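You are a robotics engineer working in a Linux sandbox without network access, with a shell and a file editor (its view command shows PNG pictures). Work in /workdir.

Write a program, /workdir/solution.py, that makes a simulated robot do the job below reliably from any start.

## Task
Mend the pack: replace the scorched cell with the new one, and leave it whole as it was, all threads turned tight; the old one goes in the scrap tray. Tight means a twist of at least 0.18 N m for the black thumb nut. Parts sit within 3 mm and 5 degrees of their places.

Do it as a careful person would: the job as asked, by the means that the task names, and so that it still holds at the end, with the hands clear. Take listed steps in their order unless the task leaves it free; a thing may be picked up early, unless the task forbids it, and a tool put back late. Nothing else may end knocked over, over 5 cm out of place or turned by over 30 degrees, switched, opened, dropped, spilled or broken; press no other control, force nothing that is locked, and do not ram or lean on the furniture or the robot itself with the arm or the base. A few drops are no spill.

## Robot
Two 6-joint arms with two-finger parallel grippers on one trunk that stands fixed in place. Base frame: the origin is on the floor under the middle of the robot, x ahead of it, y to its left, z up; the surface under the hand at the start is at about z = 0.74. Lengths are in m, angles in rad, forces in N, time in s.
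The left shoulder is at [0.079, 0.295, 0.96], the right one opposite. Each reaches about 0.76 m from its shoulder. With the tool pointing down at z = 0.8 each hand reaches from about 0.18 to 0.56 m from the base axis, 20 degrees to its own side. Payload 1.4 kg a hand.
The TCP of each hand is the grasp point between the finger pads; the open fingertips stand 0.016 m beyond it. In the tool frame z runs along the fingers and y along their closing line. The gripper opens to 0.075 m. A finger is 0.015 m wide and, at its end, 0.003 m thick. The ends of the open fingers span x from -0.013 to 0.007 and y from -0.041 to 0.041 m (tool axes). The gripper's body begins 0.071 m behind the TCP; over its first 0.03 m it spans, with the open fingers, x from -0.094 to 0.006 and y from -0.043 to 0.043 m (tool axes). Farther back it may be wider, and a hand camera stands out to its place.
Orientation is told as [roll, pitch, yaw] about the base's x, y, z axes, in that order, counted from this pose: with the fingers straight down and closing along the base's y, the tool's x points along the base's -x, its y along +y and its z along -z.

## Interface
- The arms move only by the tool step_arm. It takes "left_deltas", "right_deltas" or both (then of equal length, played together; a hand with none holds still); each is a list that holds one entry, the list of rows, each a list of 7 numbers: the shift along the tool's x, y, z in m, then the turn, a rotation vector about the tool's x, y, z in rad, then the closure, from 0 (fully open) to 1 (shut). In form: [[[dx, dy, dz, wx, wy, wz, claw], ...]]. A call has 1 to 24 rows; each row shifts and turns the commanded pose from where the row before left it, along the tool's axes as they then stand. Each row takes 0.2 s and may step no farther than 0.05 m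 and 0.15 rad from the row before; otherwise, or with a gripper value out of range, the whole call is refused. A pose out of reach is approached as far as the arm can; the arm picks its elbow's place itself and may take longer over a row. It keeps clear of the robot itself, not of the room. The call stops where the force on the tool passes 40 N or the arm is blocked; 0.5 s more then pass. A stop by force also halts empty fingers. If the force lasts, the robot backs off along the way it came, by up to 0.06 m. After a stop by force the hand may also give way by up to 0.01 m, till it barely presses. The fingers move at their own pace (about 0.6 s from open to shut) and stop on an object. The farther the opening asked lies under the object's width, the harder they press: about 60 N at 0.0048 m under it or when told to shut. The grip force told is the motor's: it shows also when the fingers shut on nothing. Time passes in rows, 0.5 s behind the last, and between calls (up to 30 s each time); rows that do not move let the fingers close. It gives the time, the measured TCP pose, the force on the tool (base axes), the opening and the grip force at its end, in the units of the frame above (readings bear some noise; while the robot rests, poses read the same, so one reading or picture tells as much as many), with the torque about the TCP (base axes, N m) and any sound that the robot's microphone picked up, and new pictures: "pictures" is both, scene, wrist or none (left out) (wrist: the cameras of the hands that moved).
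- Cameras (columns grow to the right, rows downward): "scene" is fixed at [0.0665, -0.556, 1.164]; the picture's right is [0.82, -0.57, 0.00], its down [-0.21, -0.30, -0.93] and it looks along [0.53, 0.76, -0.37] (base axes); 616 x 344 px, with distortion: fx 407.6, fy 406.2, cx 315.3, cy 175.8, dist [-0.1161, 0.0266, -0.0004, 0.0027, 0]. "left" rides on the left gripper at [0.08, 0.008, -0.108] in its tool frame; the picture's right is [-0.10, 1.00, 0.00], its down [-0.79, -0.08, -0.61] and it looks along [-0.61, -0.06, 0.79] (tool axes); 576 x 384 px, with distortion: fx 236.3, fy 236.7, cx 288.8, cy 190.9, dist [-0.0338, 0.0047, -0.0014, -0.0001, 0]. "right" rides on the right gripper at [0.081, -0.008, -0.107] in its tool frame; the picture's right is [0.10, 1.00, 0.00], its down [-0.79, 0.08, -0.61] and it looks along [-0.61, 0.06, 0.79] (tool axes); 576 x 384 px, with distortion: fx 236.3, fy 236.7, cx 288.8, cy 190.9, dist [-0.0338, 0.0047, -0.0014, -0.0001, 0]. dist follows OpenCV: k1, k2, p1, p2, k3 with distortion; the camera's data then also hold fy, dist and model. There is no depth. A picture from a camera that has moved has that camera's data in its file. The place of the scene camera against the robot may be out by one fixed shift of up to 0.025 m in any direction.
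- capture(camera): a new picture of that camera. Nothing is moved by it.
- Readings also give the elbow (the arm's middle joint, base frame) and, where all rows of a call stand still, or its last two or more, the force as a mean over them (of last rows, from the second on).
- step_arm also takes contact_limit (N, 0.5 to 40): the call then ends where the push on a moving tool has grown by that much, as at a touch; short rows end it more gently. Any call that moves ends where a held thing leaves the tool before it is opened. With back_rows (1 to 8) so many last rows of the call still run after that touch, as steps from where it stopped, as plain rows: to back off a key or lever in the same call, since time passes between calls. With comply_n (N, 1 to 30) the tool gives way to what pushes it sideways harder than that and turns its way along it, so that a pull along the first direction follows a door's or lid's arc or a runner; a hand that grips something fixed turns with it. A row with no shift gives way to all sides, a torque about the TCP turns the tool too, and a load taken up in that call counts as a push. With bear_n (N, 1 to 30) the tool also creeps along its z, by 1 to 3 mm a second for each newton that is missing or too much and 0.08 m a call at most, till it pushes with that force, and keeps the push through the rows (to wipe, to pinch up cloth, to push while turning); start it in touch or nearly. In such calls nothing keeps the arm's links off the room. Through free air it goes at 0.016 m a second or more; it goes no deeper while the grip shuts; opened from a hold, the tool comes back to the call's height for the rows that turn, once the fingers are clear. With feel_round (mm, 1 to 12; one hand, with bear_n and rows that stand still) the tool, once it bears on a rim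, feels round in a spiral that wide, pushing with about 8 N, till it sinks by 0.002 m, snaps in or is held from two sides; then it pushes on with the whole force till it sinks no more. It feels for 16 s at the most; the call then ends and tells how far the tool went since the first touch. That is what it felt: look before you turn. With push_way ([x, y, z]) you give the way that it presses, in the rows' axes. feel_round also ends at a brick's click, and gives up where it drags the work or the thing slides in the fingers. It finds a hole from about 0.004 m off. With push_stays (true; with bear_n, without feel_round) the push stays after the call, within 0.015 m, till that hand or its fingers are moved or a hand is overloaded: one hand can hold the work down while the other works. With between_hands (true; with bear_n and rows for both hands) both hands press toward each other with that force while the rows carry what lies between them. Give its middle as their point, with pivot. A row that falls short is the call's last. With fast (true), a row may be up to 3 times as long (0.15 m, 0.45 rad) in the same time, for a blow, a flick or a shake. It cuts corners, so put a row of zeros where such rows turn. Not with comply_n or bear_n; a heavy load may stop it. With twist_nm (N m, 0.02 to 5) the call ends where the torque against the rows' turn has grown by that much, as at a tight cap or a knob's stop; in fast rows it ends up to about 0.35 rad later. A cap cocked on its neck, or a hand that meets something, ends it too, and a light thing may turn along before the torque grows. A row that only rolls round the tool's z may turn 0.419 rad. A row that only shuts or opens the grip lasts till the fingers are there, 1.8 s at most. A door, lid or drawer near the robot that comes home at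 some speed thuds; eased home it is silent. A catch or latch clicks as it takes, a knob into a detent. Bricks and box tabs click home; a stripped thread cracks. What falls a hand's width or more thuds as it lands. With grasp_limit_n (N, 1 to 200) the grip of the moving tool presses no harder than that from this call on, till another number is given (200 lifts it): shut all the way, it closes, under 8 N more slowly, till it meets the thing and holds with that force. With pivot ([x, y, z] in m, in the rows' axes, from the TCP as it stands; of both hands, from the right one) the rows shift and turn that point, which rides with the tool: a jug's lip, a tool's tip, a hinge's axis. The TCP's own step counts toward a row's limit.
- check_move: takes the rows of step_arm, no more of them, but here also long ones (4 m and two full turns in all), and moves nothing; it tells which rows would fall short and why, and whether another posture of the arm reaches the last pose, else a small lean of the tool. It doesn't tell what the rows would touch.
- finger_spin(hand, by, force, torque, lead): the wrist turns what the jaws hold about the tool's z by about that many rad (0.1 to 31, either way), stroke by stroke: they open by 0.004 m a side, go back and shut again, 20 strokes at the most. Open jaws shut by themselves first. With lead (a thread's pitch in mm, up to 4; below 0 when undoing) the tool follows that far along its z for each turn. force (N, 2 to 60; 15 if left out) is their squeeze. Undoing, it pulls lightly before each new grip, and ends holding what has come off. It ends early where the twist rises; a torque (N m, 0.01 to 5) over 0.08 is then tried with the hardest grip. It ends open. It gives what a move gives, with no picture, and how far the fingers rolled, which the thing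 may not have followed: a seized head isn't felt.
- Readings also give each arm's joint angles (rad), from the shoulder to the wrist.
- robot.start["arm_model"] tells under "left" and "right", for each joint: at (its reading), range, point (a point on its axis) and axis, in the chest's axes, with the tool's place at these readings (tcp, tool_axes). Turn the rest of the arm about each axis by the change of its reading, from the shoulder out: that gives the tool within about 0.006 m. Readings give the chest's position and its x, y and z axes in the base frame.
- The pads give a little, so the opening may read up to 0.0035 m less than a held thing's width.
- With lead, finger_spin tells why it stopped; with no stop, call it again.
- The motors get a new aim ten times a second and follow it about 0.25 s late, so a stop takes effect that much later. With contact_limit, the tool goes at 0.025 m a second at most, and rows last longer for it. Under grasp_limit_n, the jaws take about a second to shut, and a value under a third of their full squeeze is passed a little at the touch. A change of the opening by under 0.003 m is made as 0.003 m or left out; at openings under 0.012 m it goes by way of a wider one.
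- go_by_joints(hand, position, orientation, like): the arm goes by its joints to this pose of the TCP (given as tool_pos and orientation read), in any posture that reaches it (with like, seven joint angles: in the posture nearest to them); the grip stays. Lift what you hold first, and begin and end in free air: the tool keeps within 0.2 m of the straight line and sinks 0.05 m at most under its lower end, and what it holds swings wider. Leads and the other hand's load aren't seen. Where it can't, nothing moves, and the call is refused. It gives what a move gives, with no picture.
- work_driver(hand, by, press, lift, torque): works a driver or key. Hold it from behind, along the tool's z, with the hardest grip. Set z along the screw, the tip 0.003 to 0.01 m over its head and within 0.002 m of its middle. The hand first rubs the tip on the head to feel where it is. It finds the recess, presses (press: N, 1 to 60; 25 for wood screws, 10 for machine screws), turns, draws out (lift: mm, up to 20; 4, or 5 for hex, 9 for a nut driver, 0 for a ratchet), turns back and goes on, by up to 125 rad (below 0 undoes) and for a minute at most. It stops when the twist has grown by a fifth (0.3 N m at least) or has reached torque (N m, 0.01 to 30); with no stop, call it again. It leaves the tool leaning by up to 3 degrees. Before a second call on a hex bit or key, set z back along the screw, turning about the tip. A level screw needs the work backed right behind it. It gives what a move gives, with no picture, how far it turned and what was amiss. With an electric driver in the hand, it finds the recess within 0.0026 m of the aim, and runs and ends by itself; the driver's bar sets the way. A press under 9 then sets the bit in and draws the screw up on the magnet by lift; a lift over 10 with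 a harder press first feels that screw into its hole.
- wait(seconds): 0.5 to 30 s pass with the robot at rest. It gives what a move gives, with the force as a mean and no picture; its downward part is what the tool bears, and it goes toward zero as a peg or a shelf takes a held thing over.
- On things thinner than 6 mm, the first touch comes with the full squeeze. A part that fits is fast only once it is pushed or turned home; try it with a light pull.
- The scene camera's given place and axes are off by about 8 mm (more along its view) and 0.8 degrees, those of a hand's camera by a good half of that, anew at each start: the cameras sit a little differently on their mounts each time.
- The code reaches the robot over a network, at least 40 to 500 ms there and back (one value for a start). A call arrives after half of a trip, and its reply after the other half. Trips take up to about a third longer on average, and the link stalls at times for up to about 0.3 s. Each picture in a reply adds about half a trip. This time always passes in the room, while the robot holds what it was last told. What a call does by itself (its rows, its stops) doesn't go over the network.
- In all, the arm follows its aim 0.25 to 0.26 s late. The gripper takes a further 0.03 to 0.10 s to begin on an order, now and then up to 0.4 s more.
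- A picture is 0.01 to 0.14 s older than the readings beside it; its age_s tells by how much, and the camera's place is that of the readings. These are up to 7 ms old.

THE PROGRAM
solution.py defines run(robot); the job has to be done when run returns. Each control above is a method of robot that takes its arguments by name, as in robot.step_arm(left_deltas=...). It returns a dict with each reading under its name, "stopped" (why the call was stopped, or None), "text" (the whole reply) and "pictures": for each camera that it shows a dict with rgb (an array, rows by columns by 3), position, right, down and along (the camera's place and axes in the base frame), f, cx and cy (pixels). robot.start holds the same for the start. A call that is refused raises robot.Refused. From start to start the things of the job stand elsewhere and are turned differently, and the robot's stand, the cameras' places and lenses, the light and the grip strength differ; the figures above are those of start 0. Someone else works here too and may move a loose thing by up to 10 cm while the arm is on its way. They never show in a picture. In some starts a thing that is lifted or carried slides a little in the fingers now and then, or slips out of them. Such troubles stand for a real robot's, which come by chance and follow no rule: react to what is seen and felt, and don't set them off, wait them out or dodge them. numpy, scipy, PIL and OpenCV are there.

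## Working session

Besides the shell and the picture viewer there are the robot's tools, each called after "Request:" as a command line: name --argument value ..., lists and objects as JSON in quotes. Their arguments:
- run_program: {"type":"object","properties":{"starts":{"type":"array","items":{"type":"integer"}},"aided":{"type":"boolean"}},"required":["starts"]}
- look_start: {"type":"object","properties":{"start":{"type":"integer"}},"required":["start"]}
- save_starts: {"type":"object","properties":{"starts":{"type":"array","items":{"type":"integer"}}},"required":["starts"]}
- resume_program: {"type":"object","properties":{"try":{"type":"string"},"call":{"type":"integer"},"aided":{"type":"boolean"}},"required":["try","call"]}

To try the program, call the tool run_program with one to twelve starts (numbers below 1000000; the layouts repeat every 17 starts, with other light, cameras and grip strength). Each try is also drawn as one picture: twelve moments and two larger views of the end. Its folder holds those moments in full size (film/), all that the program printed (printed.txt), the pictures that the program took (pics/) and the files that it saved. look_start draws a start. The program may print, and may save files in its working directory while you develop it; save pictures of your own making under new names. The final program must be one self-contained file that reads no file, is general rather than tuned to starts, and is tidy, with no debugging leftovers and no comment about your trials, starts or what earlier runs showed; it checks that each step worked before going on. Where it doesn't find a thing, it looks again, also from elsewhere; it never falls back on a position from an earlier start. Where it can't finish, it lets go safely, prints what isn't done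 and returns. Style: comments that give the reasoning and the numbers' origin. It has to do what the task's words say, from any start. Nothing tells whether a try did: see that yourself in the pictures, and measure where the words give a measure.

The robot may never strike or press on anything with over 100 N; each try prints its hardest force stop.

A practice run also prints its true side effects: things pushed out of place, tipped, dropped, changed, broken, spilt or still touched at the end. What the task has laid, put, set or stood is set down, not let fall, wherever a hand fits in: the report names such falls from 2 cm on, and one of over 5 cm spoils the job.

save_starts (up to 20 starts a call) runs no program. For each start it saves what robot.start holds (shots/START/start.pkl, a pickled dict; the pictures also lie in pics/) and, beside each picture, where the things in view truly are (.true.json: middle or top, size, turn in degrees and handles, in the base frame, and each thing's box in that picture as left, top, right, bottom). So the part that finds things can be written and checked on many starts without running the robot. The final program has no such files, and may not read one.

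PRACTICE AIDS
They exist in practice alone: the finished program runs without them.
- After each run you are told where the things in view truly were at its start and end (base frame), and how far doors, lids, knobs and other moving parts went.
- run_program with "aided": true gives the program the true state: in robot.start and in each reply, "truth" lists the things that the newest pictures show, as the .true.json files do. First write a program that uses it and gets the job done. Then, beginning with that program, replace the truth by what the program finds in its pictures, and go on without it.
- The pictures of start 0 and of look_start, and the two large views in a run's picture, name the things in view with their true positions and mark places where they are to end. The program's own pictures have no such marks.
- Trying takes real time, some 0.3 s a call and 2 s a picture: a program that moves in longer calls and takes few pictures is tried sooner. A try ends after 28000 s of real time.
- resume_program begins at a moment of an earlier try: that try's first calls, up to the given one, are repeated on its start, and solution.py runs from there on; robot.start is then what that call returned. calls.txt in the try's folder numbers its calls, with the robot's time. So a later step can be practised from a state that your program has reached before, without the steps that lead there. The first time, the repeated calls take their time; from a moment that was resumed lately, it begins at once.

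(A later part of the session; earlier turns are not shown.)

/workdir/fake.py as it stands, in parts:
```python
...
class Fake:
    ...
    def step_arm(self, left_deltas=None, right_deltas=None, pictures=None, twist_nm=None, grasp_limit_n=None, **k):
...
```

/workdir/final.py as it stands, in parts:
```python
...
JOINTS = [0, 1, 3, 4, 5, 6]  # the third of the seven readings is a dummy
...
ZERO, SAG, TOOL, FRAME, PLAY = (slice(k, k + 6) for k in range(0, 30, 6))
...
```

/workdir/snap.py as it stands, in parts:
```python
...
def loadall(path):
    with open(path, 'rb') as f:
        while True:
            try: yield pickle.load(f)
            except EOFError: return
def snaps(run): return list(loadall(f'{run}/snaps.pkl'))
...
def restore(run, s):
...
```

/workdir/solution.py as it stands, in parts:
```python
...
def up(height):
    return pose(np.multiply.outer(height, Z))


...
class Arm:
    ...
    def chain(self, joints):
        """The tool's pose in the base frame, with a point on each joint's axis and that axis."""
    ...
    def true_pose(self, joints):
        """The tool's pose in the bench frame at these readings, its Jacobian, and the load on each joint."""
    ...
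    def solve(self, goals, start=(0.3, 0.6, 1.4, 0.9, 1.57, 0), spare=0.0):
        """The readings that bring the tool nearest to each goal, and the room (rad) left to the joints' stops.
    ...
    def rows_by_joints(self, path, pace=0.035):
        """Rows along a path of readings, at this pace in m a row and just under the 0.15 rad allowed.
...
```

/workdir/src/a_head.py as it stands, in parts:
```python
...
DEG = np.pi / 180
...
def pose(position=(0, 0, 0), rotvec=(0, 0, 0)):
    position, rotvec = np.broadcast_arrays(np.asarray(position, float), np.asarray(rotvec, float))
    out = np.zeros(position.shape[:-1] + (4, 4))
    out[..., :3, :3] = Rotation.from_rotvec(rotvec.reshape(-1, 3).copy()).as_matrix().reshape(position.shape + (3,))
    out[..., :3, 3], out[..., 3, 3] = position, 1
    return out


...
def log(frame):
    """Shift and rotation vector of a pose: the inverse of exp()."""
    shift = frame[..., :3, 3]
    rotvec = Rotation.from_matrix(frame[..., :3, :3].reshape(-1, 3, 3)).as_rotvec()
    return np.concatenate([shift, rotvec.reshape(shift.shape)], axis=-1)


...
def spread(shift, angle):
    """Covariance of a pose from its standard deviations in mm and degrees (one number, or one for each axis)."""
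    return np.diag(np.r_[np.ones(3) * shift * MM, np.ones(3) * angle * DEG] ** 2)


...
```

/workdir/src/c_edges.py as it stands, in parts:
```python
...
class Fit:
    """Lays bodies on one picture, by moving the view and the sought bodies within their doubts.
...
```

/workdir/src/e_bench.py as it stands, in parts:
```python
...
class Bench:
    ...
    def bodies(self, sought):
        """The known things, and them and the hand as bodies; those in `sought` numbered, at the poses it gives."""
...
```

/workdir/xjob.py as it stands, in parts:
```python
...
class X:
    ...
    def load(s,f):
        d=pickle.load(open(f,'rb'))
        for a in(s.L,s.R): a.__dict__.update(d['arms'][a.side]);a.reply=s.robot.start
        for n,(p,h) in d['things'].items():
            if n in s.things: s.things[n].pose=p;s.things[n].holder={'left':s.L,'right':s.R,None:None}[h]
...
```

```bash
cd /workdir && export OMP_NUM_THREADS=1 OPENBLAS_NUM_THREADS=1 && cat > t34.py <<'E'
from snap import *
from snap import _p,_T,_hand
np.set_printoptions(precision=1,suppress=True,linewidth=200)
run=glob.glob(f'runs/{sys.argv[1]}*')[0]
S=snaps(run); T=[t if isinstance(t,dict) else (t[0],t[1],{k:v for k,v in t[2].items() if k!='pictures'}) for t in loadall(run+'/tape.pkl')]
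ref=None; out=[]
job,_=restore(run,S[int(sys.argv[2])]); E={a.name:(a.error.copy(),a.bench.copy()) for a in job.arms}
for n in range(int(sys.argv[3]),min(int(sys.argv[4]),len(S))+1):
    s=S[n-1]; job,pic=restore(run,s); arm=job.arm
    if s['chain'][0]!='look': continue
    view,doubt,sl=arm.view()
    best=None
    for wide in (0.01,1.5,3,5):
        extra=sl[:,PLAY]@np.diag((np.array([.3,.3,.3,1,1,1])*wide*DEG)**2)@sl[:,PLAY].T
        f=Fit(pic,view,job.bodies({job.fixture:(pose(),0)})[1],[doubt+extra,spread(.3,.1)])
        q=f.found.sum()/max(f.due.sum(),1)
        if best is None or q>best[0]+.05: best=q,f,wide
        if q>0.7: break
    q,f,wide=best
    arm.error,arm.bench=E[arm.name][0].copy(),E[arm.name][1]; arm.error[PLAY]=0
    v0,_,sl=arm.view()
    d=log(f.view@inv(v0))
    j=np.linalg.lstsq(sl[:,PLAY],d,rcond=None)[0]/DEG
    c=s['call']; J=lambda c:np.array(T[c][2][arm.name+'_joint angles'])[JOINTS]
    out.append((n,arm.name,q,wide,j,d,arm.joints.copy(),J(c-1)-J(c-2),J(c)-J(c-1),T[c][2]['clock']))
    print(n,arm.name[0],f'q{q:.2f} w{wide:.0f}','off',j,'J',arm.joints[1:4]/DEG,'mv',((J(c-1)-J(c-2))/DEG)[1:4],flush=True)
pickle.dump(out,open(f'fk/off_{sys.argv[1]}.pkl','wb'))
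E
python3 t34.py 029_start217 60 36 112 | sed 's/  */ /g; s/\[ /[/g'
```

```text
36 l q0.94 w0 off [0.1 0.1 -0.2 0.2 0.1 -0.2] J [63. 40.7 57.5] mv [2.1 -3.7 2.7]
37 l q0.97 w0 off [-0. 0.2 -0.3 0.2 0. -0.1] J [61.5 42.6 56.1] mv [0.4 -0.7 0.1]
39 l q0.83 w0 off [-0.2 0. 0.6 0.1 0.3 0. ] J [67. 28.7 67.9] mv [1. -3.8 2.7]
40 l q0.86 w2 off [-0.8 0.6 1.1 1.2 -0.6 -0.2] J [45.2 79.8 28.7] mv [-21.8 51.1 -39.2]
41 l q0.78 w0 off [-0.1 -0.1 0. 0. -0. -0.1] J [49.6 82.8 22.3] mv [4.5 2.8 -6.3]
42 l q0.68 w0 off [-0. -0.2 0. 0.1 -0. -0.1] J [54. 82.8 17.4] mv [0.1 -0.3 0. ]
43 l q0.81 w0 off [0.3 0.1 0.1 0.1 -0.1 0.2] J [64.3 36. 73.9] mv [0.7 -1.1 1. ]
44 l q0.85 w0 off [0.2 0. 0. 0.2 -0.1 0.2] J [64.6 36.2 73.4] mv [0.1 0.7 -0.9]
45 l q0.78 w0 off [-0.1 0. -0.2 -0.1 0.1 -0.1] J [63.7 44.5 65.1] mv [-0.7 8.2 -8. ]
46 l q0.00 w0 off [0.1 0.1 -0.1 -0. 0. 0.1] J [64.5 35.5 75. ] mv [-1.4 0.8 1. ]
47 l q0.71 w0 off [-0.2 0. 0.1 -0.1 0.3 0.2] J [22.7 116.6 30.5] mv [-41.6 81.2 -44.1]
48 l q0.77 w0 off [-0.2 -0.1 0.1 -0.1 0.2 0.2] J [28.3 119.6 21.5] mv [5.7 3. -9. ]
49 l q0.85 w0 off [-0.2 -0.2 0.2 -0.2 0.1 0.1] J [34.2 120.5 14.2] mv [0. 0. -0.2]
50 l q0.77 w2 off [0. -0.4 1. -0. 0.1 0.1] J [64.2 34.8 74.9] mv [0. -0.9 -0.1]
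51 l q0.80 w0 off [0.2 -0.2 0.8 0.1 0.1 0.2] J [65. 32.5 75.7] mv [0.8 -2.3 0.6]
52 l q0.68 w0 off [-0.1 0. -0. -0. 0.1 -0. ] J [63.8 42.7 67.1] mv [0. 7.1 -6.2]
53 l q0.77 w0 off [0.2 -0.1 0.6 0.2 -0. 0.3] J [64.8 33.9 75.6] mv [0.3 -3.2 3.3]
54 l q0.74 w0 off [-0.2 0.2 0.1 -0. 0. 0.1] J [37.6 92.1 42.8] mv [-27.5 58.6 -33.2]
55 l q0.62 w0 off [-0.2 -0. -0.1 -0.1 0. 0.2] J [41.4 95.9 33.9] mv [4. 3.8 -8.8]
56 l q0.72 w0 off [-0.1 -0. -0.1 -0.1 -0.1 0.1] J [46.1 97.1 28.3] mv [0. 0.4 -0.7]
57 l q0.76 w0 off [-0.1 0.1 0. -0.1 -0. 0. ] J [36.7 76. 49.5] mv [0. 0. 0.1]
58 l q0.78 w0 off [-0.1 -0. -0. -0.1 0.1 0. ] J [61. 45.4 59.9] mv [-0.1 0.3 -0.4]
59 l q0.79 w0 off [-0.1 -0. -0. -0. 0.1 0. ] J [62.3 43.2 61.4] mv [1.4 -2.3 1.6]
60 l q0.73 w0 off [-0.3 -0. -0.1 -0.1 0.2 0. ] J [63.1 48.2 55.6] mv [1. 4. -5.2]
61 l q0.77 w0 off [-0.1 -0.1 0.8 0.1 0.1 0.3] J [63.5 32.7 70.7] mv [0.1 -2. 1.8]
62 l q0.64 w2 off [-0.8 1.2 1.2 2.8 -0.8 0.1] J [37.7 79.2 46.1] mv [-26. 46.8 -25.5]
63 l q0.71 w0 off [-0.2 -0. 0.1 -0.1 -0.1 -0.1] J [37.7 79.4 46.4] mv [-0.1 0.3 0.3]
64 l q0.86 w0 off [-0.3 0. 0. -0.2 -0. -0.1] J [43.5 56.5 57.3] mv [5.8 -22.8 10.7]
65 l q0.74 w0 off [-0.3 0. -0. -0.2 0.1 0. ] J [36.3 66.5 74.7] mv [-7.2 9.9 17.4]
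66 l q0.83 w0 off [-0.1 -0.1 0.7 0. 0.2 0. ] J [60.3 30.6 68.3] mv [23.9 -36.1 -6. ]
67 l q0.65 w2 off [-0.7 0.8 0.8 1.8 -0.7 -0.2] J [38.2 78.8 46.5] mv [-22.1 47.9 -22.2]
68 l q0.71 w0 off [-0.2 -0. 0.1 -0.1 -0.1 -0.2] J [38.1 79.3 46.4] mv [-0.1 0.4 -0.1]
69 l q0.68 w0 off [-0.3 -0. 0.1 -0.1 -0.1 -0.1] J [38.8 77.7 48. ] mv [0.8 -1.7 1.8]
70 l q0.60 w0 off [-0.3 -0. 0. -0.1 -0. -0.1] J [41.7 83.7 39.5] mv [2.7 6.2 -8.7]
71 l q0.71 w0 off [-0.3 0. 0. -0.1 0.1 -0.1] J [44.6 86.5 33. ] mv [0. 0. -0.3]
72 r q0.68 w0 off [-0.1 -0.7 1. -0.4 0.1 -0.1] J [21.6 113.5 22.8] mv [0. 0.4 -0.7]
73 r q0.69 w0 off [-0.1 -0.8 1. -0.3 0.1 -0. ] J [23.5 112.9 21.8] mv [1.7 -0.6 -1.1]
74 r q0.82 w0 off [-0.1 -0.9 1.1 -0.3 0.1 -0. ] J [27.1 115. 15.8] mv [3.7 2.1 -6. ]
75 r q0.70 w0 off [-0.1 -0.8 1.2 -0.3 0.1 -0. ] J [25.2 114.3 18.6] mv [-1.1 -0.5 1.6]
76 r q0.74 w0 off [-0.1 -0.3 0.4 -0.2 -0.1 0.1] J [37. 79.9 35.5] mv [11.8 -34.5 17. ]
77 r q0.81 w0 off [-0.2 -0.3 0.4 -0.3 -0.2 0.1] J [39.4 85.9 27.7] mv [2.5 5.9 -7.8]
78 r q0.99 w0 off [-0.1 -0.4 0.6 -0.3 -0.2 0.1] J [43.2 87.7 21.6] mv [0. 0.3 -0.7]
79 l q0.81 w0 off [0.2 -0.1 0.2 -0.1 -0. 0.1] J [28. 107.6 20.1] mv [0. 0. 0.]
80 l q0.80 w0 off [0.3 -0.1 0.2 -0.1 0. 0.2] J [29. 107.9 18.8] mv [1. 0.1 -1.2]
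81 l q0.74 w0 off [0.3 -0.1 0.2 -0.1 0. 0.2] J [32.6 109.8 13.3] mv [3.6 1.8 -5.3]
82 l q0.75 w0 off [0.3 -0.1 0.3 -0.1 0.1 0.3] J [30.9 109.1 15.1] mv [-1. -0.2 0.9]
83 l q0.65 w0 off [0.1 -0.1 0.5 -0.3 0. 0.2] J [2.9 130.4 22.6] mv [-28. 21.1 7.4]
84 l q0.62 w0 off [0. 0. 0.4 -0.3 0. 0.2] J [9.2 135.8 10.7] mv [6.3 5.3 -11.6]
85 l q0.63 w0 off [0.2 0. 0.3 -0.3 -0.1 0.1] J [14.5 138.5 2.1] mv [0. -0.1 0.2]
86 l q0.64 w0 off [0.2 -0. 0.4 -0.4 -0. 0.1] J [8.9 135.1 11.2] mv [0. 0. -0.1]
87 l q0.65 w0 off [0.1 -0. 0.5 -0.4 -0.1 0.1] J [9.8 135.3 10.9] mv [1. 0.1 -0.4]
88 l q0.66 w0 off [0. 0. 0.4 -0.4 -0. 0.2] J [14.6 137.5 4. ] mv [4.8 2.2 -6.8]
89 l q0.61 w0 off [0. 0.1 0.4 -0.4 -0. 0.2] J [12.1 137.5 5.9] mv [-1.4 -0.4 1.8]
90 l q0.85 w0 off [-0.2 -0. 0. -0.3 0.1 0. ] J [46.1 65.1 54.6] mv [34. -72.3 48.7]
91 l q0.69 w3 off [-0.4 -2.1 -2.4 -3.7 -0.7 -0.1] J [65.8 26.6 75.7] mv [19.9 -38.3 21.4]
92 l q0.72 w5 off [-0.1 -0.9 2.3 0.1 0.3 1. ] J [64.3 27.9 74.6] mv [-1. 0.6 -0.5]
93 l q0.76 w2 off [-0.1 -0.1 0.2 1.1 0.5 0.5] J [63.3 29.8 73.1] mv [-1.3 2.4 -1.9]
94 l q0.64 w0 off [0.3 -0.1 0.6 -0.4 -0. 0.1] J [2.5 131.4 20.9] mv [-60.6 101.7 -52.1]
95 l q0.63 w0 off [0.1 0. 0.5 -0.4 0. 0.2] J [9.2 135.8 11.1] mv [6.6 4.4 -9.8]
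96 l q0.65 w0 off [0.1 0.1 0.4 -0.4 -0. 0.2] J [14.4 138.4 2.8] mv [-0.1 0. 0. ]
97 l q0.64 w0 off [0.1 -0. 0.5 -0.4 0. 0.2] J [8.6 135.1 11.5] mv [0. 0. 0.]
98 l q0.65 w0 off [0.1 -0. 0.5 -0.5 -0.1 0.2] J [9.6 135.5 11. ] mv [0.9 0.2 -0.3]
99 l q0.65 w0 off [0.2 0. 0.5 -0.5 -0.1 0.2] J [14.5 137.7 4. ] mv [4.9 2.3 -7.2]
100 l q0.59 w0 off [0.2 0. 0.5 -0.5 -0. 0.2] J [11.9 137.3 6.7] mv [-1.3 -0.8 2. ]
101 l q0.66 w0 off [0.1 -0.1 0.7 -0.5 0.1 0.3] J [2.5 130.9 22.3] mv [-9.5 -6.4 15.7]
102 l q0.60 w0 off [0.1 -0. 0.6 -0.5 0. 0.3] J [8.5 136.5 11. ] mv [6.1 5.5 -11.3]
103 l q0.62 w0 off [0.1 0. 0.5 -0.5 0. 0.3] J [14.4 138.8 2. ] mv [0. -0.1 0.1]
104 l q0.63 w0 off [0.2 -0.1 0.6 -0.5 0. 0.2] J [8.5 135.2 11.3] mv [0. 0. 0.]
105 l q0.65 w0 off [0.2 -0.1 0.6 -0.6 -0.1 0.2] J [9.7 135.5 10.7] mv [1.2 0.3 -0.6]
106 l q0.66 w0 off [0.2 -0. 0.5 -0.6 -0.1 0.2] J [14.6 137.8 3.5] mv [4.9 2.3 -7.2]
107 l q0.62 w0 off [0.1 0. 0.6 -0.5 0. 0.2] J [12.2 137.3 6.1] mv [-1.5 -0.3 1.4]
108 l q0.84 w0 off [-0.2 -0.1 0.1 -0.2 0.1 -0.1] J [46.6 63.6 55.8] mv [34.3 -73.7 49.7]
109 l q0.86 w2 off [-0. -0.7 -1. -1. 0. -0.1] J [64.1 29.7 73.7] mv [17.8 -33.6 18.2]
110 l q0.75 w0 off [-0.1 0.1 -0.3 0.3 0. 0.1] J [62.4 40.6 63.9] mv [-0.2 0.6 -0.5]
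111 l q0.76 w0 off [-0.2 0.1 -0.4 0.3 0.1 0.1] J [62. 44.5 60.3] mv [0.3 -0.5 0.3]
112 l q0.76 w0 off [-0.3 0.2 -0.3 0.3 0.1 0.1] J [61.5 44.1 61. ] mv [-0.4 -0.4 0.8]
```

```bash
cd /workdir && sed -n 690,1012p runs/029_start217/note.txt | grep -v " \. \| fit \|spot \|use(" | sed 's/  */ /g; s/\[ /[/g' | cut -c1-170 | grep -v "look#\(79\|80\|84\|86\|87\|88\|95\|97\|98\|99\|102\|104\|105\|106\) " | head -120
```

```text
1205.7 c456 -> None cpu 21.7
1205.7 c456 -> None cpu 73.2
1205.7 c456 persist(put in the new cell, outer, new cell)
1205.7 c456 put_back(new cell)
1205.7 c456 fetch(new cell, Goals(1))
1205.7 c456 choose_grasp(new cell, Goals(1))
1205.7 c456 -> (left, <0.0 -0.0 50.0 yaw -0 tilt 30 roll 0>)
1211.0 c457 pick(new cell, <0.0 -0.0 50.0 yaw -0 tilt 30 roll 0>)
1222.5 c464 look#81 left <-58.8 201.1 49.8 yaw -4 tilt 30 roll -0> new cell True [-58.7 200.5 -0.2 | -0.1 -0.1 -4.4]
1228.9 c468 look#82 left <-57.3 201.1 62.8 yaw -4 tilt 30 roll -0> HELD [-58.9 201.3 12.3 | 0.1 -0.1 -4.4] slid [0.1 0.2 0.3 | 0.2 -0.0 -0.0]
1228.9 c468 best_goal(new cell, Goals(1))
1228.9 c468 detours(new cell, array(2, 144))
1228.9 c468 -> (array(2, 144), Goals(56), array(56,)) cpu 9.0
1228.9 c468 best_goal(new cell, Goals(56), array(56,))
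1228.9 c468 -> [-170.0 160.0 0.0 | 0.0 0.0 0.0]
1228.9 c468 set_down(new cell, [-170.0 160.0 0.0 | 0.0 0.0 0.0])
1242.8 c470 look#83 left <-169.1 160.3 125.4 yaw -0 tilt 30 roll -0> HELD [-171.1 160.3 74.8 | -0.2 0.3 -0.2] slid [0.2 0.3 0.2 | 0.0 -0.1 -0.0]
1248.0 c473 lower([-170.0 160.0 0.0 | 0.0 0.0 0.0], array(11,))
1255.4 c479 -> False
1255.4 c479 let_go(0.0000)
1258.0 c481 look#85 left <-166.2 159.6 50.7 yaw -0 tilt 31 roll -0> new cell True [-167.2 159.2 0.3 | -0.2 0.1 0.1]
1258.0 c481 choose_grasp(new cell, Goals(1))
1258.0 c481 -> (left, <0.0 -0.0 50.0 yaw -0 tilt 30 roll -0>)
1258.0 c481 pick(new cell, <0.0 -0.0 50.0 yaw -0 tilt 30 roll -0>)
1277.1 c493 look#89 left <-168.4 158.3 62.8 yaw 0 tilt 30 roll 0> HELD [-168.5 158.7 13.0 | 0.2 -0.2 0.0] slid [0.4 0.4 0.3 | 0.2 -0.2 -0.0]
1277.1 c493 best_goal(new cell, Goals(1))
1277.1 c493 -> [0.0 -30.0 12.0 | 0.0 0.0 -75.0]
1277.1 c493 -> [0.0 -30.0 12.0 | 0.0 0.0 -75.0] cpu 13.3
1277.1 c493 insert(new cell, [0.0 -30.0 12.0 | 0.0 0.0 -75.0])
1282.8 c495 look#90 left <-43.0 -28.9 129.4 yaw -74 tilt 30 roll 1> HELD [-42.3 -27.8 79.6 | 1.0 -0.1 -74.2] slid [0.1 0.4 0.3 | 0.3 0.1 0.0]
1286.7 c497 look#91 left <-3.4 -29.8 134.3 yaw -75 tilt 29 roll -1> HELD [-4.3 -28.4 84.6 | 0.0 1.8 -74.8] slid [-0.2 0.4 0.4 | 0.1 0.3 0.0]
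1286.7 c497 !! insert: Mishap the new cell has shifted in the fingers
1286.7 c497 !! put_back: Mishap the new cell has shifted in the fingers
1286.7 c497 recover(contact strip)
1286.7 c497 find(contact strip)
1290.2 c499 look#92 left <-0.4 -29.5 142.7 yaw -75 tilt 30 roll 0> HELD [-0.1 -28.7 93.0 | 0.5 -0.0 -74.8] slid [0.0 0.5 0.3 | 0.3 0.1 -0.0]
1290.2 c499 recover(right nut)
1290.2 c499 find(right nut)
1294.2 c501 look#93 left <-3.4 -32.6 141.0 yaw -75 tilt 30 roll -0> HELD [-3.5 -31.9 91.3 | 0.0 0.3 -74.9] slid [-0.1 0.5 0.4 | 0.2 0.1 -0.0]
1294.2 c501 -> None cpu 2.4
1294.2 c501 -> None cpu 2.4
1294.2 c501 put_back(new cell)
1294.2 c501 fetch(new cell, Goals(1))
1294.2 c501 best_goal(new cell, Goals(1))
1294.2 c501 detours(new cell, array(2, 144))
1294.2 c501 -> (array(2, 144), Goals(60), array(60,)) cpu 8.7
1294.2 c501 best_goal(new cell, Goals(60), array(60,))
1294.2 c501 -> [-170.0 160.0 0.0 | 0.0 0.0 0.0]
1294.2 c501 set_down(new cell, [-170.0 160.0 0.0 | 0.0 0.0 0.0])
1310.9 c503 look#94 left <-168.4 159.2 124.3 yaw -1 tilt 31 roll -0> HELD [-168.1 159.3 74.6 | -0.3 -0.8 -0.7] slid [0.4 0.4 0.3 | 0.1 -0.3 -0.0]
1316.2 c506 lower([-170.0 160.0 0.0 | 0.0 0.0 0.0], array(11,))
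1323.4 c512 -> False
1323.4 c512 let_go(0.0000)
1326.1 c514 look#96 left <-168.4 158.3 50.4 yaw 0 tilt 30 roll 0> new cell True [-168.5 159.3 0.2 | 0.1 0.2 0.2]
1326.1 c514 choose_grasp(new cell, Goals(1))
1326.1 c514 -> (left, <0.0 -0.0 50.0 yaw -0 tilt 30 roll 0>)
1326.1 c514 pick(new cell, <0.0 -0.0 50.0 yaw -0 tilt 30 roll 0>)
1348.9 c529 look#100 left <-169.8 160.2 63.5 yaw -0 tilt 30 roll -1> HELD [-169.8 159.8 13.9 | -0.7 0.3 -0.2] slid [0.2 0.1 0.3 | -0.1 -0.0 0.0]
1348.9 c529 best_goal(new cell, Goals(1))
1348.9 c529 detours(new cell, array(2, 144))
1348.9 c529 -> (array(2, 144), Goals(63), array(63,)) cpu 9.3
1348.9 c529 best_goal(new cell, Goals(63), array(63,))
1348.9 c529 -> [-170.0 160.0 0.0 | 0.0 0.0 0.0]
1348.9 c529 set_down(new cell, [-170.0 160.0 0.0 | 0.0 0.0 0.0])
1362.2 c531 look#101 left <-170.8 161.2 125.2 yaw -1 tilt 30 roll -0> HELD [-170.6 161.1 75.7 | -0.3 0.1 -0.3] slid [0.2 0.1 0.4 | -0.1 -0.0 0.0]
1367.6 c534 lower([-170.0 160.0 0.0 | 0.0 0.0 0.0], array(11,))
1374.7 c540 -> False
1374.7 c540 let_go(0.0000)
1377.3 c542 look#103 left <-167.9 159.0 50.1 yaw -0 tilt 31 roll -0> new cell True [-168.0 159.3 0.2 | -0.1 0.1 -0.0]
1377.3 c542 choose_grasp(new cell, Goals(1))
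1377.3 c542 -> (left, <0.0 -0.0 50.0 yaw -0 tilt 30 roll -0>)
1377.3 c542 pick(new cell, <0.0 -0.0 50.0 yaw -0 tilt 30 roll -0>)
1396.4 c554 look#107 left <-168.0 159.4 62.8 yaw 0 tilt 30 roll -0> HELD [-168.8 159.5 12.9 | 0.0 -0.3 -0.0] slid [0.0 0.4 -0.1 | 0.2 -0.2 -0.0]
1396.4 c554 best_goal(new cell, Goals(1))
1396.4 c554 -> [0.0 -30.0 12.0 | 0.0 0.0 -75.0]
1396.4 c554 -> [0.0 -30.0 12.0 | 0.0 0.0 -75.0] cpu 23.5
1396.4 c554 insert(new cell, [0.0 -30.0 12.0 | 0.0 0.0 -75.0])
1402.1 c556 look#108 left <-41.1 -28.1 132.9 yaw -74 tilt 30 roll 0> HELD [-40.7 -26.7 83.1 | 0.7 -0.2 -74.4] slid [-0.2 0.3 -0.1 | 0.2 0.1 0.0]
1405.9 c558 look#109 left <-3.2 -30.9 135.8 yaw -75 tilt 30 roll -1> HELD [-3.9 -29.4 86.1 | -0.1 0.9 -74.7] slid [-0.2 0.4 -0.0 | 0.1 -0.0 0.0]
1411.3 c562 lower([0.0 -30.0 12.0 | 0.0 0.0 -75.0], array(8,))
1421.3 c570 -> True
1423.7 c572 look#110 left <0.1 -30.9 103.3 yaw -75 tilt 30 roll -0> HELD [-0.1 -29.9 53.6 | -0.2 0.1 -74.9] slid [-0.0 0.4 -0.1 | 0.2 -0.1 -0.0]
1425.6 c573 lower([0.0 -30.0 12.0 | 0.0 0.0 -75.0], array(7,))
1434.0 c580 -> True
1435.1 c581 look#111 left <0.8 -30.8 91.8 yaw -75 tilt 30 roll -0> HELD [0.5 -29.8 42.2 | -0.1 0.2 -74.9] slid [-0.4 0.0 0.1 | -0.1 0.4 -0.0]
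1438.5 c583 look#112 left <-0.3 -30.1 95.6 yaw -75 tilt 30 roll -0> HELD [-0.7 -28.7 46.0 | 0.1 0.6 -74.8] slid [-0.6 0.0 0.1 | -0.1 0.5 -0.0]
1440.3 c584 lower([-0.3 -28.9 12.0 | 0.0 0.0 -75.0], array(7,))
1448.8 c591 -> True
1449.9 c592 look#113 left <0.8 -32.0 91.5 yaw -75 tilt 31 roll 0> HELD [0.9 -31.6 42.3 | -0.2 -0.5 -75.2] slid [-0.5 -0.1 0.5 | -0.2 0.7 -0.0]
1453.6 c594 look#114 left <-0.2 -31.4 96.1 yaw -75 tilt 31 roll -0> HELD [-0.6 -30.8 46.9 | -0.4 0.2 -75.1] slid [-0.5 -0.1 0.5 | -0.2 0.7 0.0]
1459.2 c598 lower([0.3 -31.1 12.0 | 0.0 0.0 -75.0], array(7,))
1467.9 c605 -> False
1469.1 c606 look#115 left <1.6 -31.7 91.4 yaw -75 tilt 31 roll 0> HELD [1.6 -31.1 42.2 | -0.1 -0.2 -75.1] slid [-0.6 -0.1 0.5 | -0.2 0.8 -0.0]
1472.7 c608 look#116 left <0.3 -30.9 95.3 yaw -75 tilt 31 roll -0> HELD [-0.7 -26.6 46.1 | 1.8 2.5 -75.0] slid [0.0 0.0 0.0 | 0.0 -0.0 -0.0]
1476.2 c610 lower([1.1 -29.7 12.0 | 0.0 0.0 -75.0], array(7,))
1484.7 c617 -> True
1485.9 c618 look#117 left <3.2 -32.2 92.2 yaw -75 tilt 34 roll 0> HELD [3.2 -30.4 42.9 | -0.0 -0.5 -74.7] slid [-0.1 0.3 0.1 | 0.1 0.1 -0.0]
1489.4 c620 look#118 left <-1.5 -31.4 96.0 yaw -75 tilt 34 roll -1> HELD [-2.3 -29.3 46.7 | -0.5 0.7 -74.8] slid [-0.1 0.0 0.1 | -0.2 0.1 -0.0]
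1492.6 c622 lower([-1.1 -30.3 12.0 | 0.0 0.0 -75.0], array(7,))
1501.2 c629 -> True
1501.2 c629 lower([-1.1 -30.3 12.0 | 0.0 0.0 -75.0], array(4,), 20)
1506.2 c633 -> True
1506.2 c633 lower([-1.1 -30.3 12.0 | 0.0 0.0 -75.0], array(10,), 20)
1516.0 c641 -> False
1517.3 c642 look#119 left <0.9 -32.3 61.9 yaw -75 tilt 34 roll 0> HELD [0.7 -29.7 12.2 | 1.0 0.5 -74.7] slid [-0.0 -0.0 0.0 | 0.0 -0.0 -0.0]
1517.3 c642 -> None cpu 5.9
1517.3 c642 let_go(0.0120)
1520.9 c644 look#120 left <1.3 -32.5 59.4 yaw -75 tilt 34 roll 0> new cell True [0.6 -31.0 12.2 | 0.1 0.1 -74.7]
1520.9 c644 !! let_go: Mishap the contact strip isn't where it was
```

```bash
cd /workdir && export OMP_NUM_THREADS=1 OPENBLAS_NUM_THREADS=1 && head -3 runs/029_start217/calls.txt | cut -c1-150; sed -n 404,408p runs/029_start217/calls.txt | cut -c1-150; cat > t35.py <<'E'
from snap import *
T=list(loadall('runs/029_start217/tape.pkl'))
rows=T[406][1]['left_deltas'][0]
open('solution.py','w').write('''
import numpy as np
from scipy.spatial.transform import Rotation as R
rows=np.array(%r)
def M(r):
    m=np.eye(4); m[:3,:3]=R.from_rotvec(r[3:6]).as_matrix(); m[:3,3]=r[:3]; return m
def row(m): return list(m[:3,3])+list(R.from_matrix(m[:3,:3]).as_rotvec())+[1.0]
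def run(robot):
    def watch(tag,n=8):
        for i in range(n):
            r=robot.capture(camera='left'); p=r['pictures']['left']; c=p['rgb'].astype(float)
            m=(c[...,0]>2.2*c[...,1])&(c[...,0]>2.2*c[...,2])&(c[...,0]>70); m[:,265:]=0
            y,x=np.nonzero(m)
            print(tag,r.get('clock'),round(x.min()*1.0,1),round(y.mean(),1),len(x),r.get('left_tool_pos'),r.get('left_orientation'),r.get('left_force'))
    back=[row(np.linalg.inv(M(r))) for r in rows[::-1]]
    r=robot.step_arm(left_deltas=[rows.tolist()]); print(r['clock']); watch('plain',10)
    robot.step_arm(left_deltas=[back]); robot.wait(seconds=5)
    s=lambda r,k:list(r[:6]*k)+[1.0]
    eased=rows[:-1].tolist()+[s(rows[-1],2/3),s(rows[-1],1/3)]
    r=robot.step_arm(left_deltas=[eased]); print(r['clock']); watch('eased',6)
    robot.step_arm(left_deltas=[back]); robot.wait(seconds=5)
    slow=[s(r,.5) for r in rows for _ in range(2)]
    r=robot.step_arm(left_deltas=[slow]); print(r['clock']); watch('slow',6)
    robot.step_arm(left_deltas=[back]); robot.wait(seconds=5)
    r=robot.step_arm(left_deltas=[rows.tolist()]); print(r['clock']); watch('plain',6)
''' % [[float(x) for x in r] for r in rows])
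E
python3 t35.py
```

```text
1 5.6 s step_arm
2 7.4 s step_arm
3 8.6 s step_arm
404 1061.9 s step_arm
405 1063.2 s step_arm
406 1081.5 s step_arm
407 1082.6 s step_arm
408 1084.3 s step_arm
```

Request:
resume_program --try "029_start217" --call 405

```text
start 217: the program ran to its end; ended at 1129 s after 38 calls; force stops 0; side effects: wr scorched is still touched; picture: runs/030_start217/film.png
truly, at the start (base frame, m): green cell middle [0.54, 0.16, 0.784], turned -90.0 degrees; green cell middle [0.54, 0.13, 0.784], turned -90.0 degrees; green cell middle [0.54, 0.1, 0.784], turned -90.0 degrees; new cell middle [0.481, 0.3, 0.772], turned -110.0 degrees; green cell middle [0.54, 0.04, 0.784], turned -90.0 degrees; pack cover middle [0.54, 0.1, 0.824], turned -90.0 degrees; black thumb nut middle [0.54, 0.187, 0.844], turned -90.0 degrees; black thumb nut middle [0.54, 0.013, 0.844], turned -90.0 degrees; scorched cell middle [0.54, 0.07, 0.784], turned -90.0 degrees; scrap top [0.54, -0.17, 0.744], turned -90.0 degrees; five-cell pack base middle [0.54, 0.1, 0.797], turned -90.0 degrees; scrap tray middle [0.54, -0.17, 0.757], turned -90.0 degrees
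truly, at the end (base frame, m): green cell middle [0.54, 0.16, 0.784], turned -90.0 degrees; green cell middle [0.54, 0.13, 0.784], turned -90.0 degrees; green cell middle [0.54, 0.1, 0.784], turned -90.0 degrees; new cell middle [0.481, 0.3, 0.772], turned -110.0 degrees; green cell middle [0.54, 0.04, 0.784], turned -90.0 degrees; contact strip middle [0.441, 0.099, 0.747], turned -90.0 degrees; pack cover middle [0.363, 0.099, 0.752], turned -89.0 degrees; black thumb nut middle [0.44, 0.249, 0.748], turned -85.0 degrees; black thumb nut middle [0.442, -0.059, 0.748], turned -92.0 degrees; scorched cell middle [0.376, -0.068, 0.855], turned -16.0 degrees; scrap top [0.54, -0.17, 0.744], turned -90.0 degrees; scrap tray middle [0.54, -0.17, 0.757], turned -90.0 degrees; five-cell pack base middle [0.54, 0.1, 0.797], turned -90.0 degrees; leaflet middle [0.789, 0.097, 0.873], turned -79.0 degrees
1067.1
plain None 137.0 204.4 3054 None None None
plain None 151.0 174.0 3812 None None None
plain None 159.0 157.6 3805 None None None
plain None 159.0 157.7 3805 None None None
plain None 159.0 157.5 3961 None None None
plain None 159.0 157.6 3914 None None None
plain None 159.0 157.6 3956 None None None
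plain None 159.0 157.5 3916 None None None
plain None 159.0 157.5 3972 None None None
plain None 159.0 157.4 3966 None None None
1087.2
eased None 132.0 216.1 2932 None None None
eased None 143.0 189.3 3551 None None None
eased None 157.0 161.5 3876 None None None
eased None 159.0 156.7 3962 None None None
eased None 159.0 156.7 3862 None None None
eased None 159.0 156.7 3924 None None None
1106.6
slow None 146.0 187.7 3476 None None None
slow None 158.0 162.7 3870 None None None
slow None 158.0 162.6 3884 None None None
slow None 158.0 162.4 3842 None None None
slow None 158.0 162.3 3795 None None None
slow None 158.0 162.1 3892 None None None
1124.1
plain None 119.0 255.3 2024 None None None
plain None 127.0 234.1 2379 None None None
plain None 139.0 203.0 3241 None None None
plain None 155.0 170.0 3621 None None None
plain None 164.0 151.8 3822 None None None
plain None 163.0 151.8 3805 None None None
```

```bash
cd /workdir && python3 - <<'E'
s=open('solution.py').read()
a=s.index("            print(tag"); b=s.index("    back=")
s=s[:a]+"""            t=[q for q in (r.get('truth') or []) if 'scorched' in str(q.get('name',q))]
            print(tag,round(y.mean(),1),np.round(p['position'],3).tolist(),np.round(p['along'],2).tolist(),p.get('age_s'),[q.get('middle') for q in t])
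"""+s[b:]
a=s.index("    r=robot.step_arm(left_deltas=[rows.tolist()]); print(r['clock']); watch('plain',10)")
s=s[:a]+"""    def go(tag,rs,n):
        r=robot.step_arm(left_deltas=[rs]); print(tag,r['clock'],r['left_tool_pos'],r['left_joint angles'],r['left_force']); watch(tag,n)
    go('plain',rows.tolist(),4)
    for k in range(2):
        go('back',back,4); robot.wait(seconds=3)
        go('plain',rows.tolist(),5)
"""
open('solution.py','w').write(s)
E
python3 -c "import solution"; tail -14 solution.py | cut -c1-160
```

```text
    def watch(tag,n=8):
        for i in range(n):
            r=robot.capture(camera='left'); p=r['pictures']['left']; c=p['rgb'].astype(float)
            m=(c[...,0]>2.2*c[...,1])&(c[...,0]>2.2*c[...,2])&(c[...,0]>70); m[:,265:]=0
            y,x=np.nonzero(m)
            t=[q for q in (r.get('truth') or []) if 'scorched' in str(q.get('name',q))]
            print(tag,round(y.mean(),1),np.round(p['position'],3).tolist(),np.round(p['along'],2).tolist(),p.get('age_s'),[q.get('middle') for q in t])
    back=[row(np.linalg.inv(M(r))) for r in rows[::-1]]
    def go(tag,rs,n):
        r=robot.step_arm(left_deltas=[rs]); print(tag,r['clock'],r['left_tool_pos'],r['left_joint angles'],r['left_force']); watch(tag,n)
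    go('plain',rows.tolist(),4)
    for k in range(2):
        go('back',back,4); robot.wait(seconds=3)
        go('plain',rows.tolist(),5)
```

Request:
resume_program --try "029_start217" --call 405 --aided true

```text
start 217: the program ran to its end; ended at 1105 s after 29 calls; force stops 0; side effects: wr scorched is still touched; picture: runs/031_start217/film.png
truly, at the start (base frame, m): green cell middle [0.54, 0.16, 0.784], turned -90.0 degrees; green cell middle [0.54, 0.13, 0.784], turned -90.0 degrees; green cell middle [0.54, 0.1, 0.784], turned -90.0 degrees; new cell middle [0.481, 0.3, 0.772], turned -110.0 degrees; green cell middle [0.54, 0.04, 0.784], turned -90.0 degrees; pack cover middle [0.54, 0.1, 0.824], turned -90.0 degrees; black thumb nut middle [0.54, 0.187, 0.844], turned -90.0 degrees; black thumb nut middle [0.54, 0.013, 0.844], turned -90.0 degrees; scorched cell middle [0.54, 0.07, 0.784], turned -90.0 degrees; scrap top [0.54, -0.17, 0.744], turned -90.0 degrees; five-cell pack base middle [0.54, 0.1, 0.797], turned -90.0 degrees; scrap tray middle [0.54, -0.17, 0.757], turned -90.0 degrees
truly, at the end (base frame, m): green cell middle [0.54, 0.16, 0.784], turned -90.0 degrees; green cell middle [0.54, 0.13, 0.784], turned -90.0 degrees; green cell middle [0.54, 0.1, 0.784], turned -90.0 degrees; new cell middle [0.481, 0.3, 0.772], turned -110.0 degrees; green cell middle [0.54, 0.04, 0.784], turned -90.0 degrees; contact strip middle [0.441, 0.099, 0.747], turned -90.0 degrees; pack cover middle [0.362, 0.1, 0.752], turned -90.0 degrees; black thumb nut middle [0.44, 0.249, 0.748], turned -85.0 degrees; black thumb nut middle [0.442, -0.059, 0.748], turned -92.0 degrees; scorched cell middle [0.37, -0.061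, 0.852], turned -16.0 degrees; scrap top [0.54, -0.17, 0.744], turned -90.0 degrees; scrap tray middle [0.54, -0.17, 0.757], turned -90.0 degrees; five-cell pack base middle [0.54, 0.1, 0.797], turned -90.0 degrees; leaflet middle [0.789, 0.097, 0.873], turned -79.0 degrees
plain 1067.1 [0.38, -0.0482, 0.8737] [0.908, 0.661, 0.0, 1.379, 0.794, 1.988, 0.824] [-0.8, 1.9, -2.2]
plain 211.3 [0.257, -0.04, 0.928] [0.91, -0.04, -0.4] 0.043 [None]
plain 180.6 [0.257, -0.039, 0.928] [0.91, -0.04, -0.4] 0.037 [None]
plain 158.9 [0.257, -0.04, 0.93] [0.92, -0.05, -0.4] 0.05 [None]
plain 158.8 [0.257, -0.04, 0.93] [0.92, -0.05, -0.4] 0.021 [None]
back 1073.3 [0.5461, 0.0764, 0.878] [0.372, 1.093, 0.0, 0.571, 1.234, 1.185, -0.862] [-1.1, 0.3, 0.3]
back 149.1 [0.525, 0.194, 0.939] [0.16, -0.88, -0.44] 0.03 [None]
back 168.9 [0.524, 0.194, 0.937] [0.16, -0.88, -0.45] 0.047 [None]
back 169.6 [0.525, 0.194, 0.936] [0.16, -0.88, -0.45] 0.02 [None]
back 169.0 [0.525, 0.194, 0.936] [0.16, -0.88, -0.45] 0.044 [None]
plain 1083.7 [0.3798, -0.0473, 0.8761] [0.906, 0.653, 0.0, 1.384, 0.794, 1.984, 0.824] [-2.9, 3.3, -2.4]
plain 216.9 [0.256, -0.039, 0.93] [0.91, -0.05, -0.4] 0.045 [None]
plain 182.6 [0.256, -0.039, 0.93] [0.91, -0.05, -0.4] 0.019 [None]
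plain 157.6 [0.257, -0.04, 0.932] [0.91, -0.05, -0.4] 0.023 [None]
plain 157.6 [0.257, -0.04, 0.932] [0.91, -0.05, -0.4] 0.036 [None]
plain 157.6 [0.257, -0.04, 0.932] [0.91, -0.05, -0.4] 0.05 [None]
back 1090.8 [0.5455, 0.0772, 0.8739] [0.372, 1.121, 0.0, 0.529, 1.265, 1.187, -0.866] [8.8, -4.7, -0.2]
back 128.4 [0.526, 0.194, 0.937] [0.16, -0.88, -0.45] 0.029 [None]
back 168.2 [0.526, 0.194, 0.937] [0.16, -0.88, -0.45] 0.049 [None]
back 168.7 [0.525, 0.194, 0.936] [0.15, -0.88, -0.45] 0.039 [None]
back 168.6 [0.525, 0.194, 0.936] [0.15, -0.88, -0.45] 0.02 [None]
plain 1101.0 [0.3796, -0.047, 0.877] [0.908, 0.649, 0.0, 1.389, 0.791, 1.988, 0.824] [-3.1, 4.8, -1.4]
plain 229.1 [0.257, -0.04, 0.928] [0.92, -0.05, -0.4] 0.024 [None]
plain 203.7 [0.256, -0.039, 0.928] [0.92, -0.05, -0.4] 0.018 [None]
plain 175.9 [0.256, -0.039, 0.928] [0.92, -0.05, -0.4] 0.028 [None]
plain 157.9 [0.257, -0.04, 0.93] [0.92, -0.05, -0.4] 0.038 [None]
plain 157.9 [0.257, -0.04, 0.93] [0.92, -0.05, -0.4] 0.029 [None]
```

```bash
cd /workdir && python3 -c "
import json,glob
d=json.load(open(glob.glob('shots/0/pics/*scene*.true.json')[0]))
print(str(d)[:700])"; ls runs/031_start217 runs/031_start217/pics | head -20
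```

```text
{'time_s': 0.0, 'things': [{'name': 'green cell', 'centre': [0.54, 0.16, 0.784], 'size': [0.026, 0.026, 0.065], 'yaw': -90.0, 'tilt': 0, 'foot_top_z': [0.752, 0.817], 'box': [292, 185, 299, 195]}, {'name': 'green cell', 'centre': [0.54, 0.13, 0.784], 'size': [0.026, 0.026, 0.065], 'yaw': -90.0, 'tilt': 0, 'foot_top_z': [0.752, 0.817], 'box': [299, 189, 307, 199]}, {'name': 'green cell', 'centre': [0.54, 0.1, 0.784], 'size': [0.026, 0.026, 0.065], 'yaw': -90.0, 'tilt': 0, 'foot_top_z': [0.752, 0.817], 'box': [307, 194, 314, 204]}, {'name': 'new cell', 'centre': [0.616, 0.311, 0.772], 'size': [0.026, 0.026, 0.065], 'yaw': -177.0, 'tilt': 0, 'foot_top_z': [0.74, 0.805]}, {'name': 'green cell', 
runs/031_start217:
calls.txt
film
film.png
pics
printed.txt
solution.py

runs/031_start217/pics:
457_left.json
457_left.png
460_left.json
460_left.png
461_left.json
461_left.png
462_left.json
462_left.png
463_left.json
463_left.png
465_left.json
```

```bash
cd /workdir && python3 - <<'E'
s=open('solution.py').read()
s=s.replace("""t=[q for q in (r.get('truth') or []) if 'scorched' in str(q.get('name',q))]""","""t=[q for q in (r.get('truth') or []) if q['name']=='scorched cell']""")
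s=s.replace("""np.round(p['position'],3).tolist(),np.round(p['along'],2).tolist(),p.get('age_s'),[q.get('middle') for q in t])""","""[(q.get('centre'),q.get('tilt')) for q in t])""")
s=s.replace("for k in range(2):","for k in range(1):")
open('solution.py','w').write(s)
E
python3 -c "import solution"
```

```text
(no output)
```

Request:
resume_program --try "029_start217" --call 405 --aided true

```text
start 217: the program ran to its end; ended at 1088 s after 17 calls; force stops 0; side effects: wr scorched is still touched; picture: runs/032_start217/film.png
truly, at the start (base frame, m): green cell middle [0.54, 0.16, 0.784], turned -90.0 degrees; green cell middle [0.54, 0.13, 0.784], turned -90.0 degrees; green cell middle [0.54, 0.1, 0.784], turned -90.0 degrees; new cell middle [0.481, 0.3, 0.772], turned -110.0 degrees; green cell middle [0.54, 0.04, 0.784], turned -90.0 degrees; pack cover middle [0.54, 0.1, 0.824], turned -90.0 degrees; black thumb nut middle [0.54, 0.187, 0.844], turned -90.0 degrees; black thumb nut middle [0.54, 0.013, 0.844], turned -90.0 degrees; scorched cell middle [0.54, 0.07, 0.784], turned -90.0 degrees; scrap top [0.54, -0.17, 0.744], turned -90.0 degrees; five-cell pack base middle [0.54, 0.1, 0.797], turned -90.0 degrees; scrap tray middle [0.54, -0.17, 0.757], turned -90.0 degrees
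truly, at the end (base frame, m): green cell middle [0.54, 0.16, 0.784], turned -90.0 degrees; green cell middle [0.54, 0.13, 0.784], turned -90.0 degrees; green cell middle [0.54, 0.1, 0.784], turned -90.0 degrees; new cell middle [0.481, 0.3, 0.772], turned -110.0 degrees; green cell middle [0.54, 0.04, 0.784], turned -90.0 degrees; contact strip middle [0.441, 0.099, 0.747], turned -90.0 degrees; pack cover middle [0.362, 0.1, 0.752], turned -90.0 degrees; black thumb nut middle [0.44, 0.249, 0.748], turned -85.0 degrees; black thumb nut middle [0.442, -0.059, 0.748], turned -92.0 degrees; scorched cell middle [0.371, -0.063, 0.857], turned -16.0 degrees; scrap top [0.54, -0.17, 0.744], turned -90.0 degrees; scrap tray middle [0.54, -0.17, 0.757], turned -90.0 degrees; five-cell pack base middle [0.54, 0.1, 0.797], turned -90.0 degrees; leaflet middle [0.789, 0.097, 0.873], turned -79.0 degrees
plain 1067.1 [0.3797, -0.0478, 0.8743] [0.906, 0.66, 0.0, 1.379, 0.796, 1.984, 0.826] [-2.2, 3.7, -1.4]
plain 204.4 [([0.348, -0.031, 0.82], 5)]
plain 173.9 [([0.363, -0.051, 0.841], 1)]
plain 157.6 [([0.371, -0.062, 0.853], 2)]
plain 157.6 [([0.371, -0.062, 0.853], 2)]
back 1073.3 [0.5441, 0.0767, 0.8739] [0.374, 1.119, 0.0, 0.536, 1.264, 1.189, -0.866] [5.2, -2.0, -0.5]
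back 137.6 [([0.552, 0.068, 0.873], 4)]
back 169.4 [([0.534, 0.075, 0.851], 0)]
back 168.2 [([0.534, 0.075, 0.851], 0)]
back 168.1 [([0.534, 0.075, 0.851], 0)]
plain 1084.2 [0.3798, -0.0475, 0.8772] [0.908, 0.644, 0.0, 1.396, 0.782, 1.986, 0.822] [-2.6, 4.0, -1.6]
plain 202.5 [([0.346, -0.03, 0.821], 4)]
plain 168.3 [([0.364, -0.054, 0.845], 1)]
plain 153.3 [([0.371, -0.063, 0.857], 3)]
plain 153.1 [([0.371, -0.063, 0.857], 3)]
plain 153.2 [([0.371, -0.063, 0.857], 3)]
```

```bash
cd /workdir && export OMP_NUM_THREADS=1 OPENBLAS_NUM_THREADS=1 && cat > t36.py <<'E'
from snap import *
run='runs/029_start217'
S=snaps(run); job,_=restore(run,S[60]); arm=job.arm
arm.aim=arm.chain(arm.joints)[0]
A=arm.joints.copy(); B=np.array([0.906,0.654,1.386,0.791,1.986,0.82])
raise_=lambda j,h: arm.solve(up(h)@arm.true_pose(j)[0],j)[0]
Bh=raise_(B,0.09); Ah=raise_(A,0.02)
print(A,Ah,Bh)
seq=[];cur=A
def go(tag,j,pace=0.03,n=2):
    global cur
    rows=arm.rows_by_joints(np.linspace(cur,j,40),pace); cur=j
    seq.append((tag,[[round(float(x),6) for x in r] for r in rows],n))
e=np.eye(6)
go('up',Ah,0.02,0); go('A>Bh',Bh,0.03)
for k,d in ((5,-97),(4,-46),(0,-30),(3,30),(1,-25),(2,-30)):
    go(f'j{k}{d:+}',Bh+e[k]*d*DEG); go(f'j{k} back',Bh)
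P=Ah.copy(); P[1:4]=Bh[1:4]
go('toP',P); go('P>Ah',Ah); go('Ah>P',P)
M=(P+Ah)/2; M=P+0.7*(Ah-P)
go('P>M',M); go('M>Ah',Ah); go('Ah>M',M); go('M>P',P)
go('P>Ah slow',Ah,0.012); go('Ah>P slow',P,0.012)
open('solution.py','w').write('''
import numpy as np
seq=%r
def run(robot):
    def cell():
        r=robot.capture(camera='left')
        return np.array([q['centre'] for q in r['truth'] if q['name']=='scorched cell'][0])
    for tag,rows,n in seq:
        for i in range(0,len(rows),24): r=robot.step_arm(left_deltas=[rows[i:i+24]])
        if n:
            a=cell(); w=robot.wait(seconds=3); b=cell()
            print(tag,len(rows),'lag',np.round((a-b)*1000).tolist(),'read lag',np.round((np.array(r['left_tool_pos'])-w['left_tool_pos'])*1000).tolist(),np.round(np.degrees(w['left_joint angles']))[[0,1,3,4,5,6]].tolist(),r['stopped'])
''' % seq)
print([(t,len(r)) for t,r,n in seq])
E
python3 t36.py
```

```text
[ 0.4  1.1  0.6  1.2  1.2 -0.9] [ 0.4  1.2  0.4  1.4  1.2 -0.9] [0.9 0.6 1.1 1.1 2.  0.8]
[('up', 3), ('A>Bh', 10), ('j5-97', 12), ('j5 back', 12), ('j4-46', 6), ('j4 back', 6), ('j0-30', 9), ('j0 back', 9), ('j3+30', 5), ('j3 back', 5), ('j1-25', 7), ('j1 back', 7), ('j2-30', 7), ('j2 back', 7), ('toP', 10), ('P>Ah', 6), ('Ah>P', 6), ('P>M', 4), ('M>Ah', 2), ('Ah>M', 2), ('M>P', 4), ('P>Ah slow', 14), ('Ah>P slow', 14)]
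```

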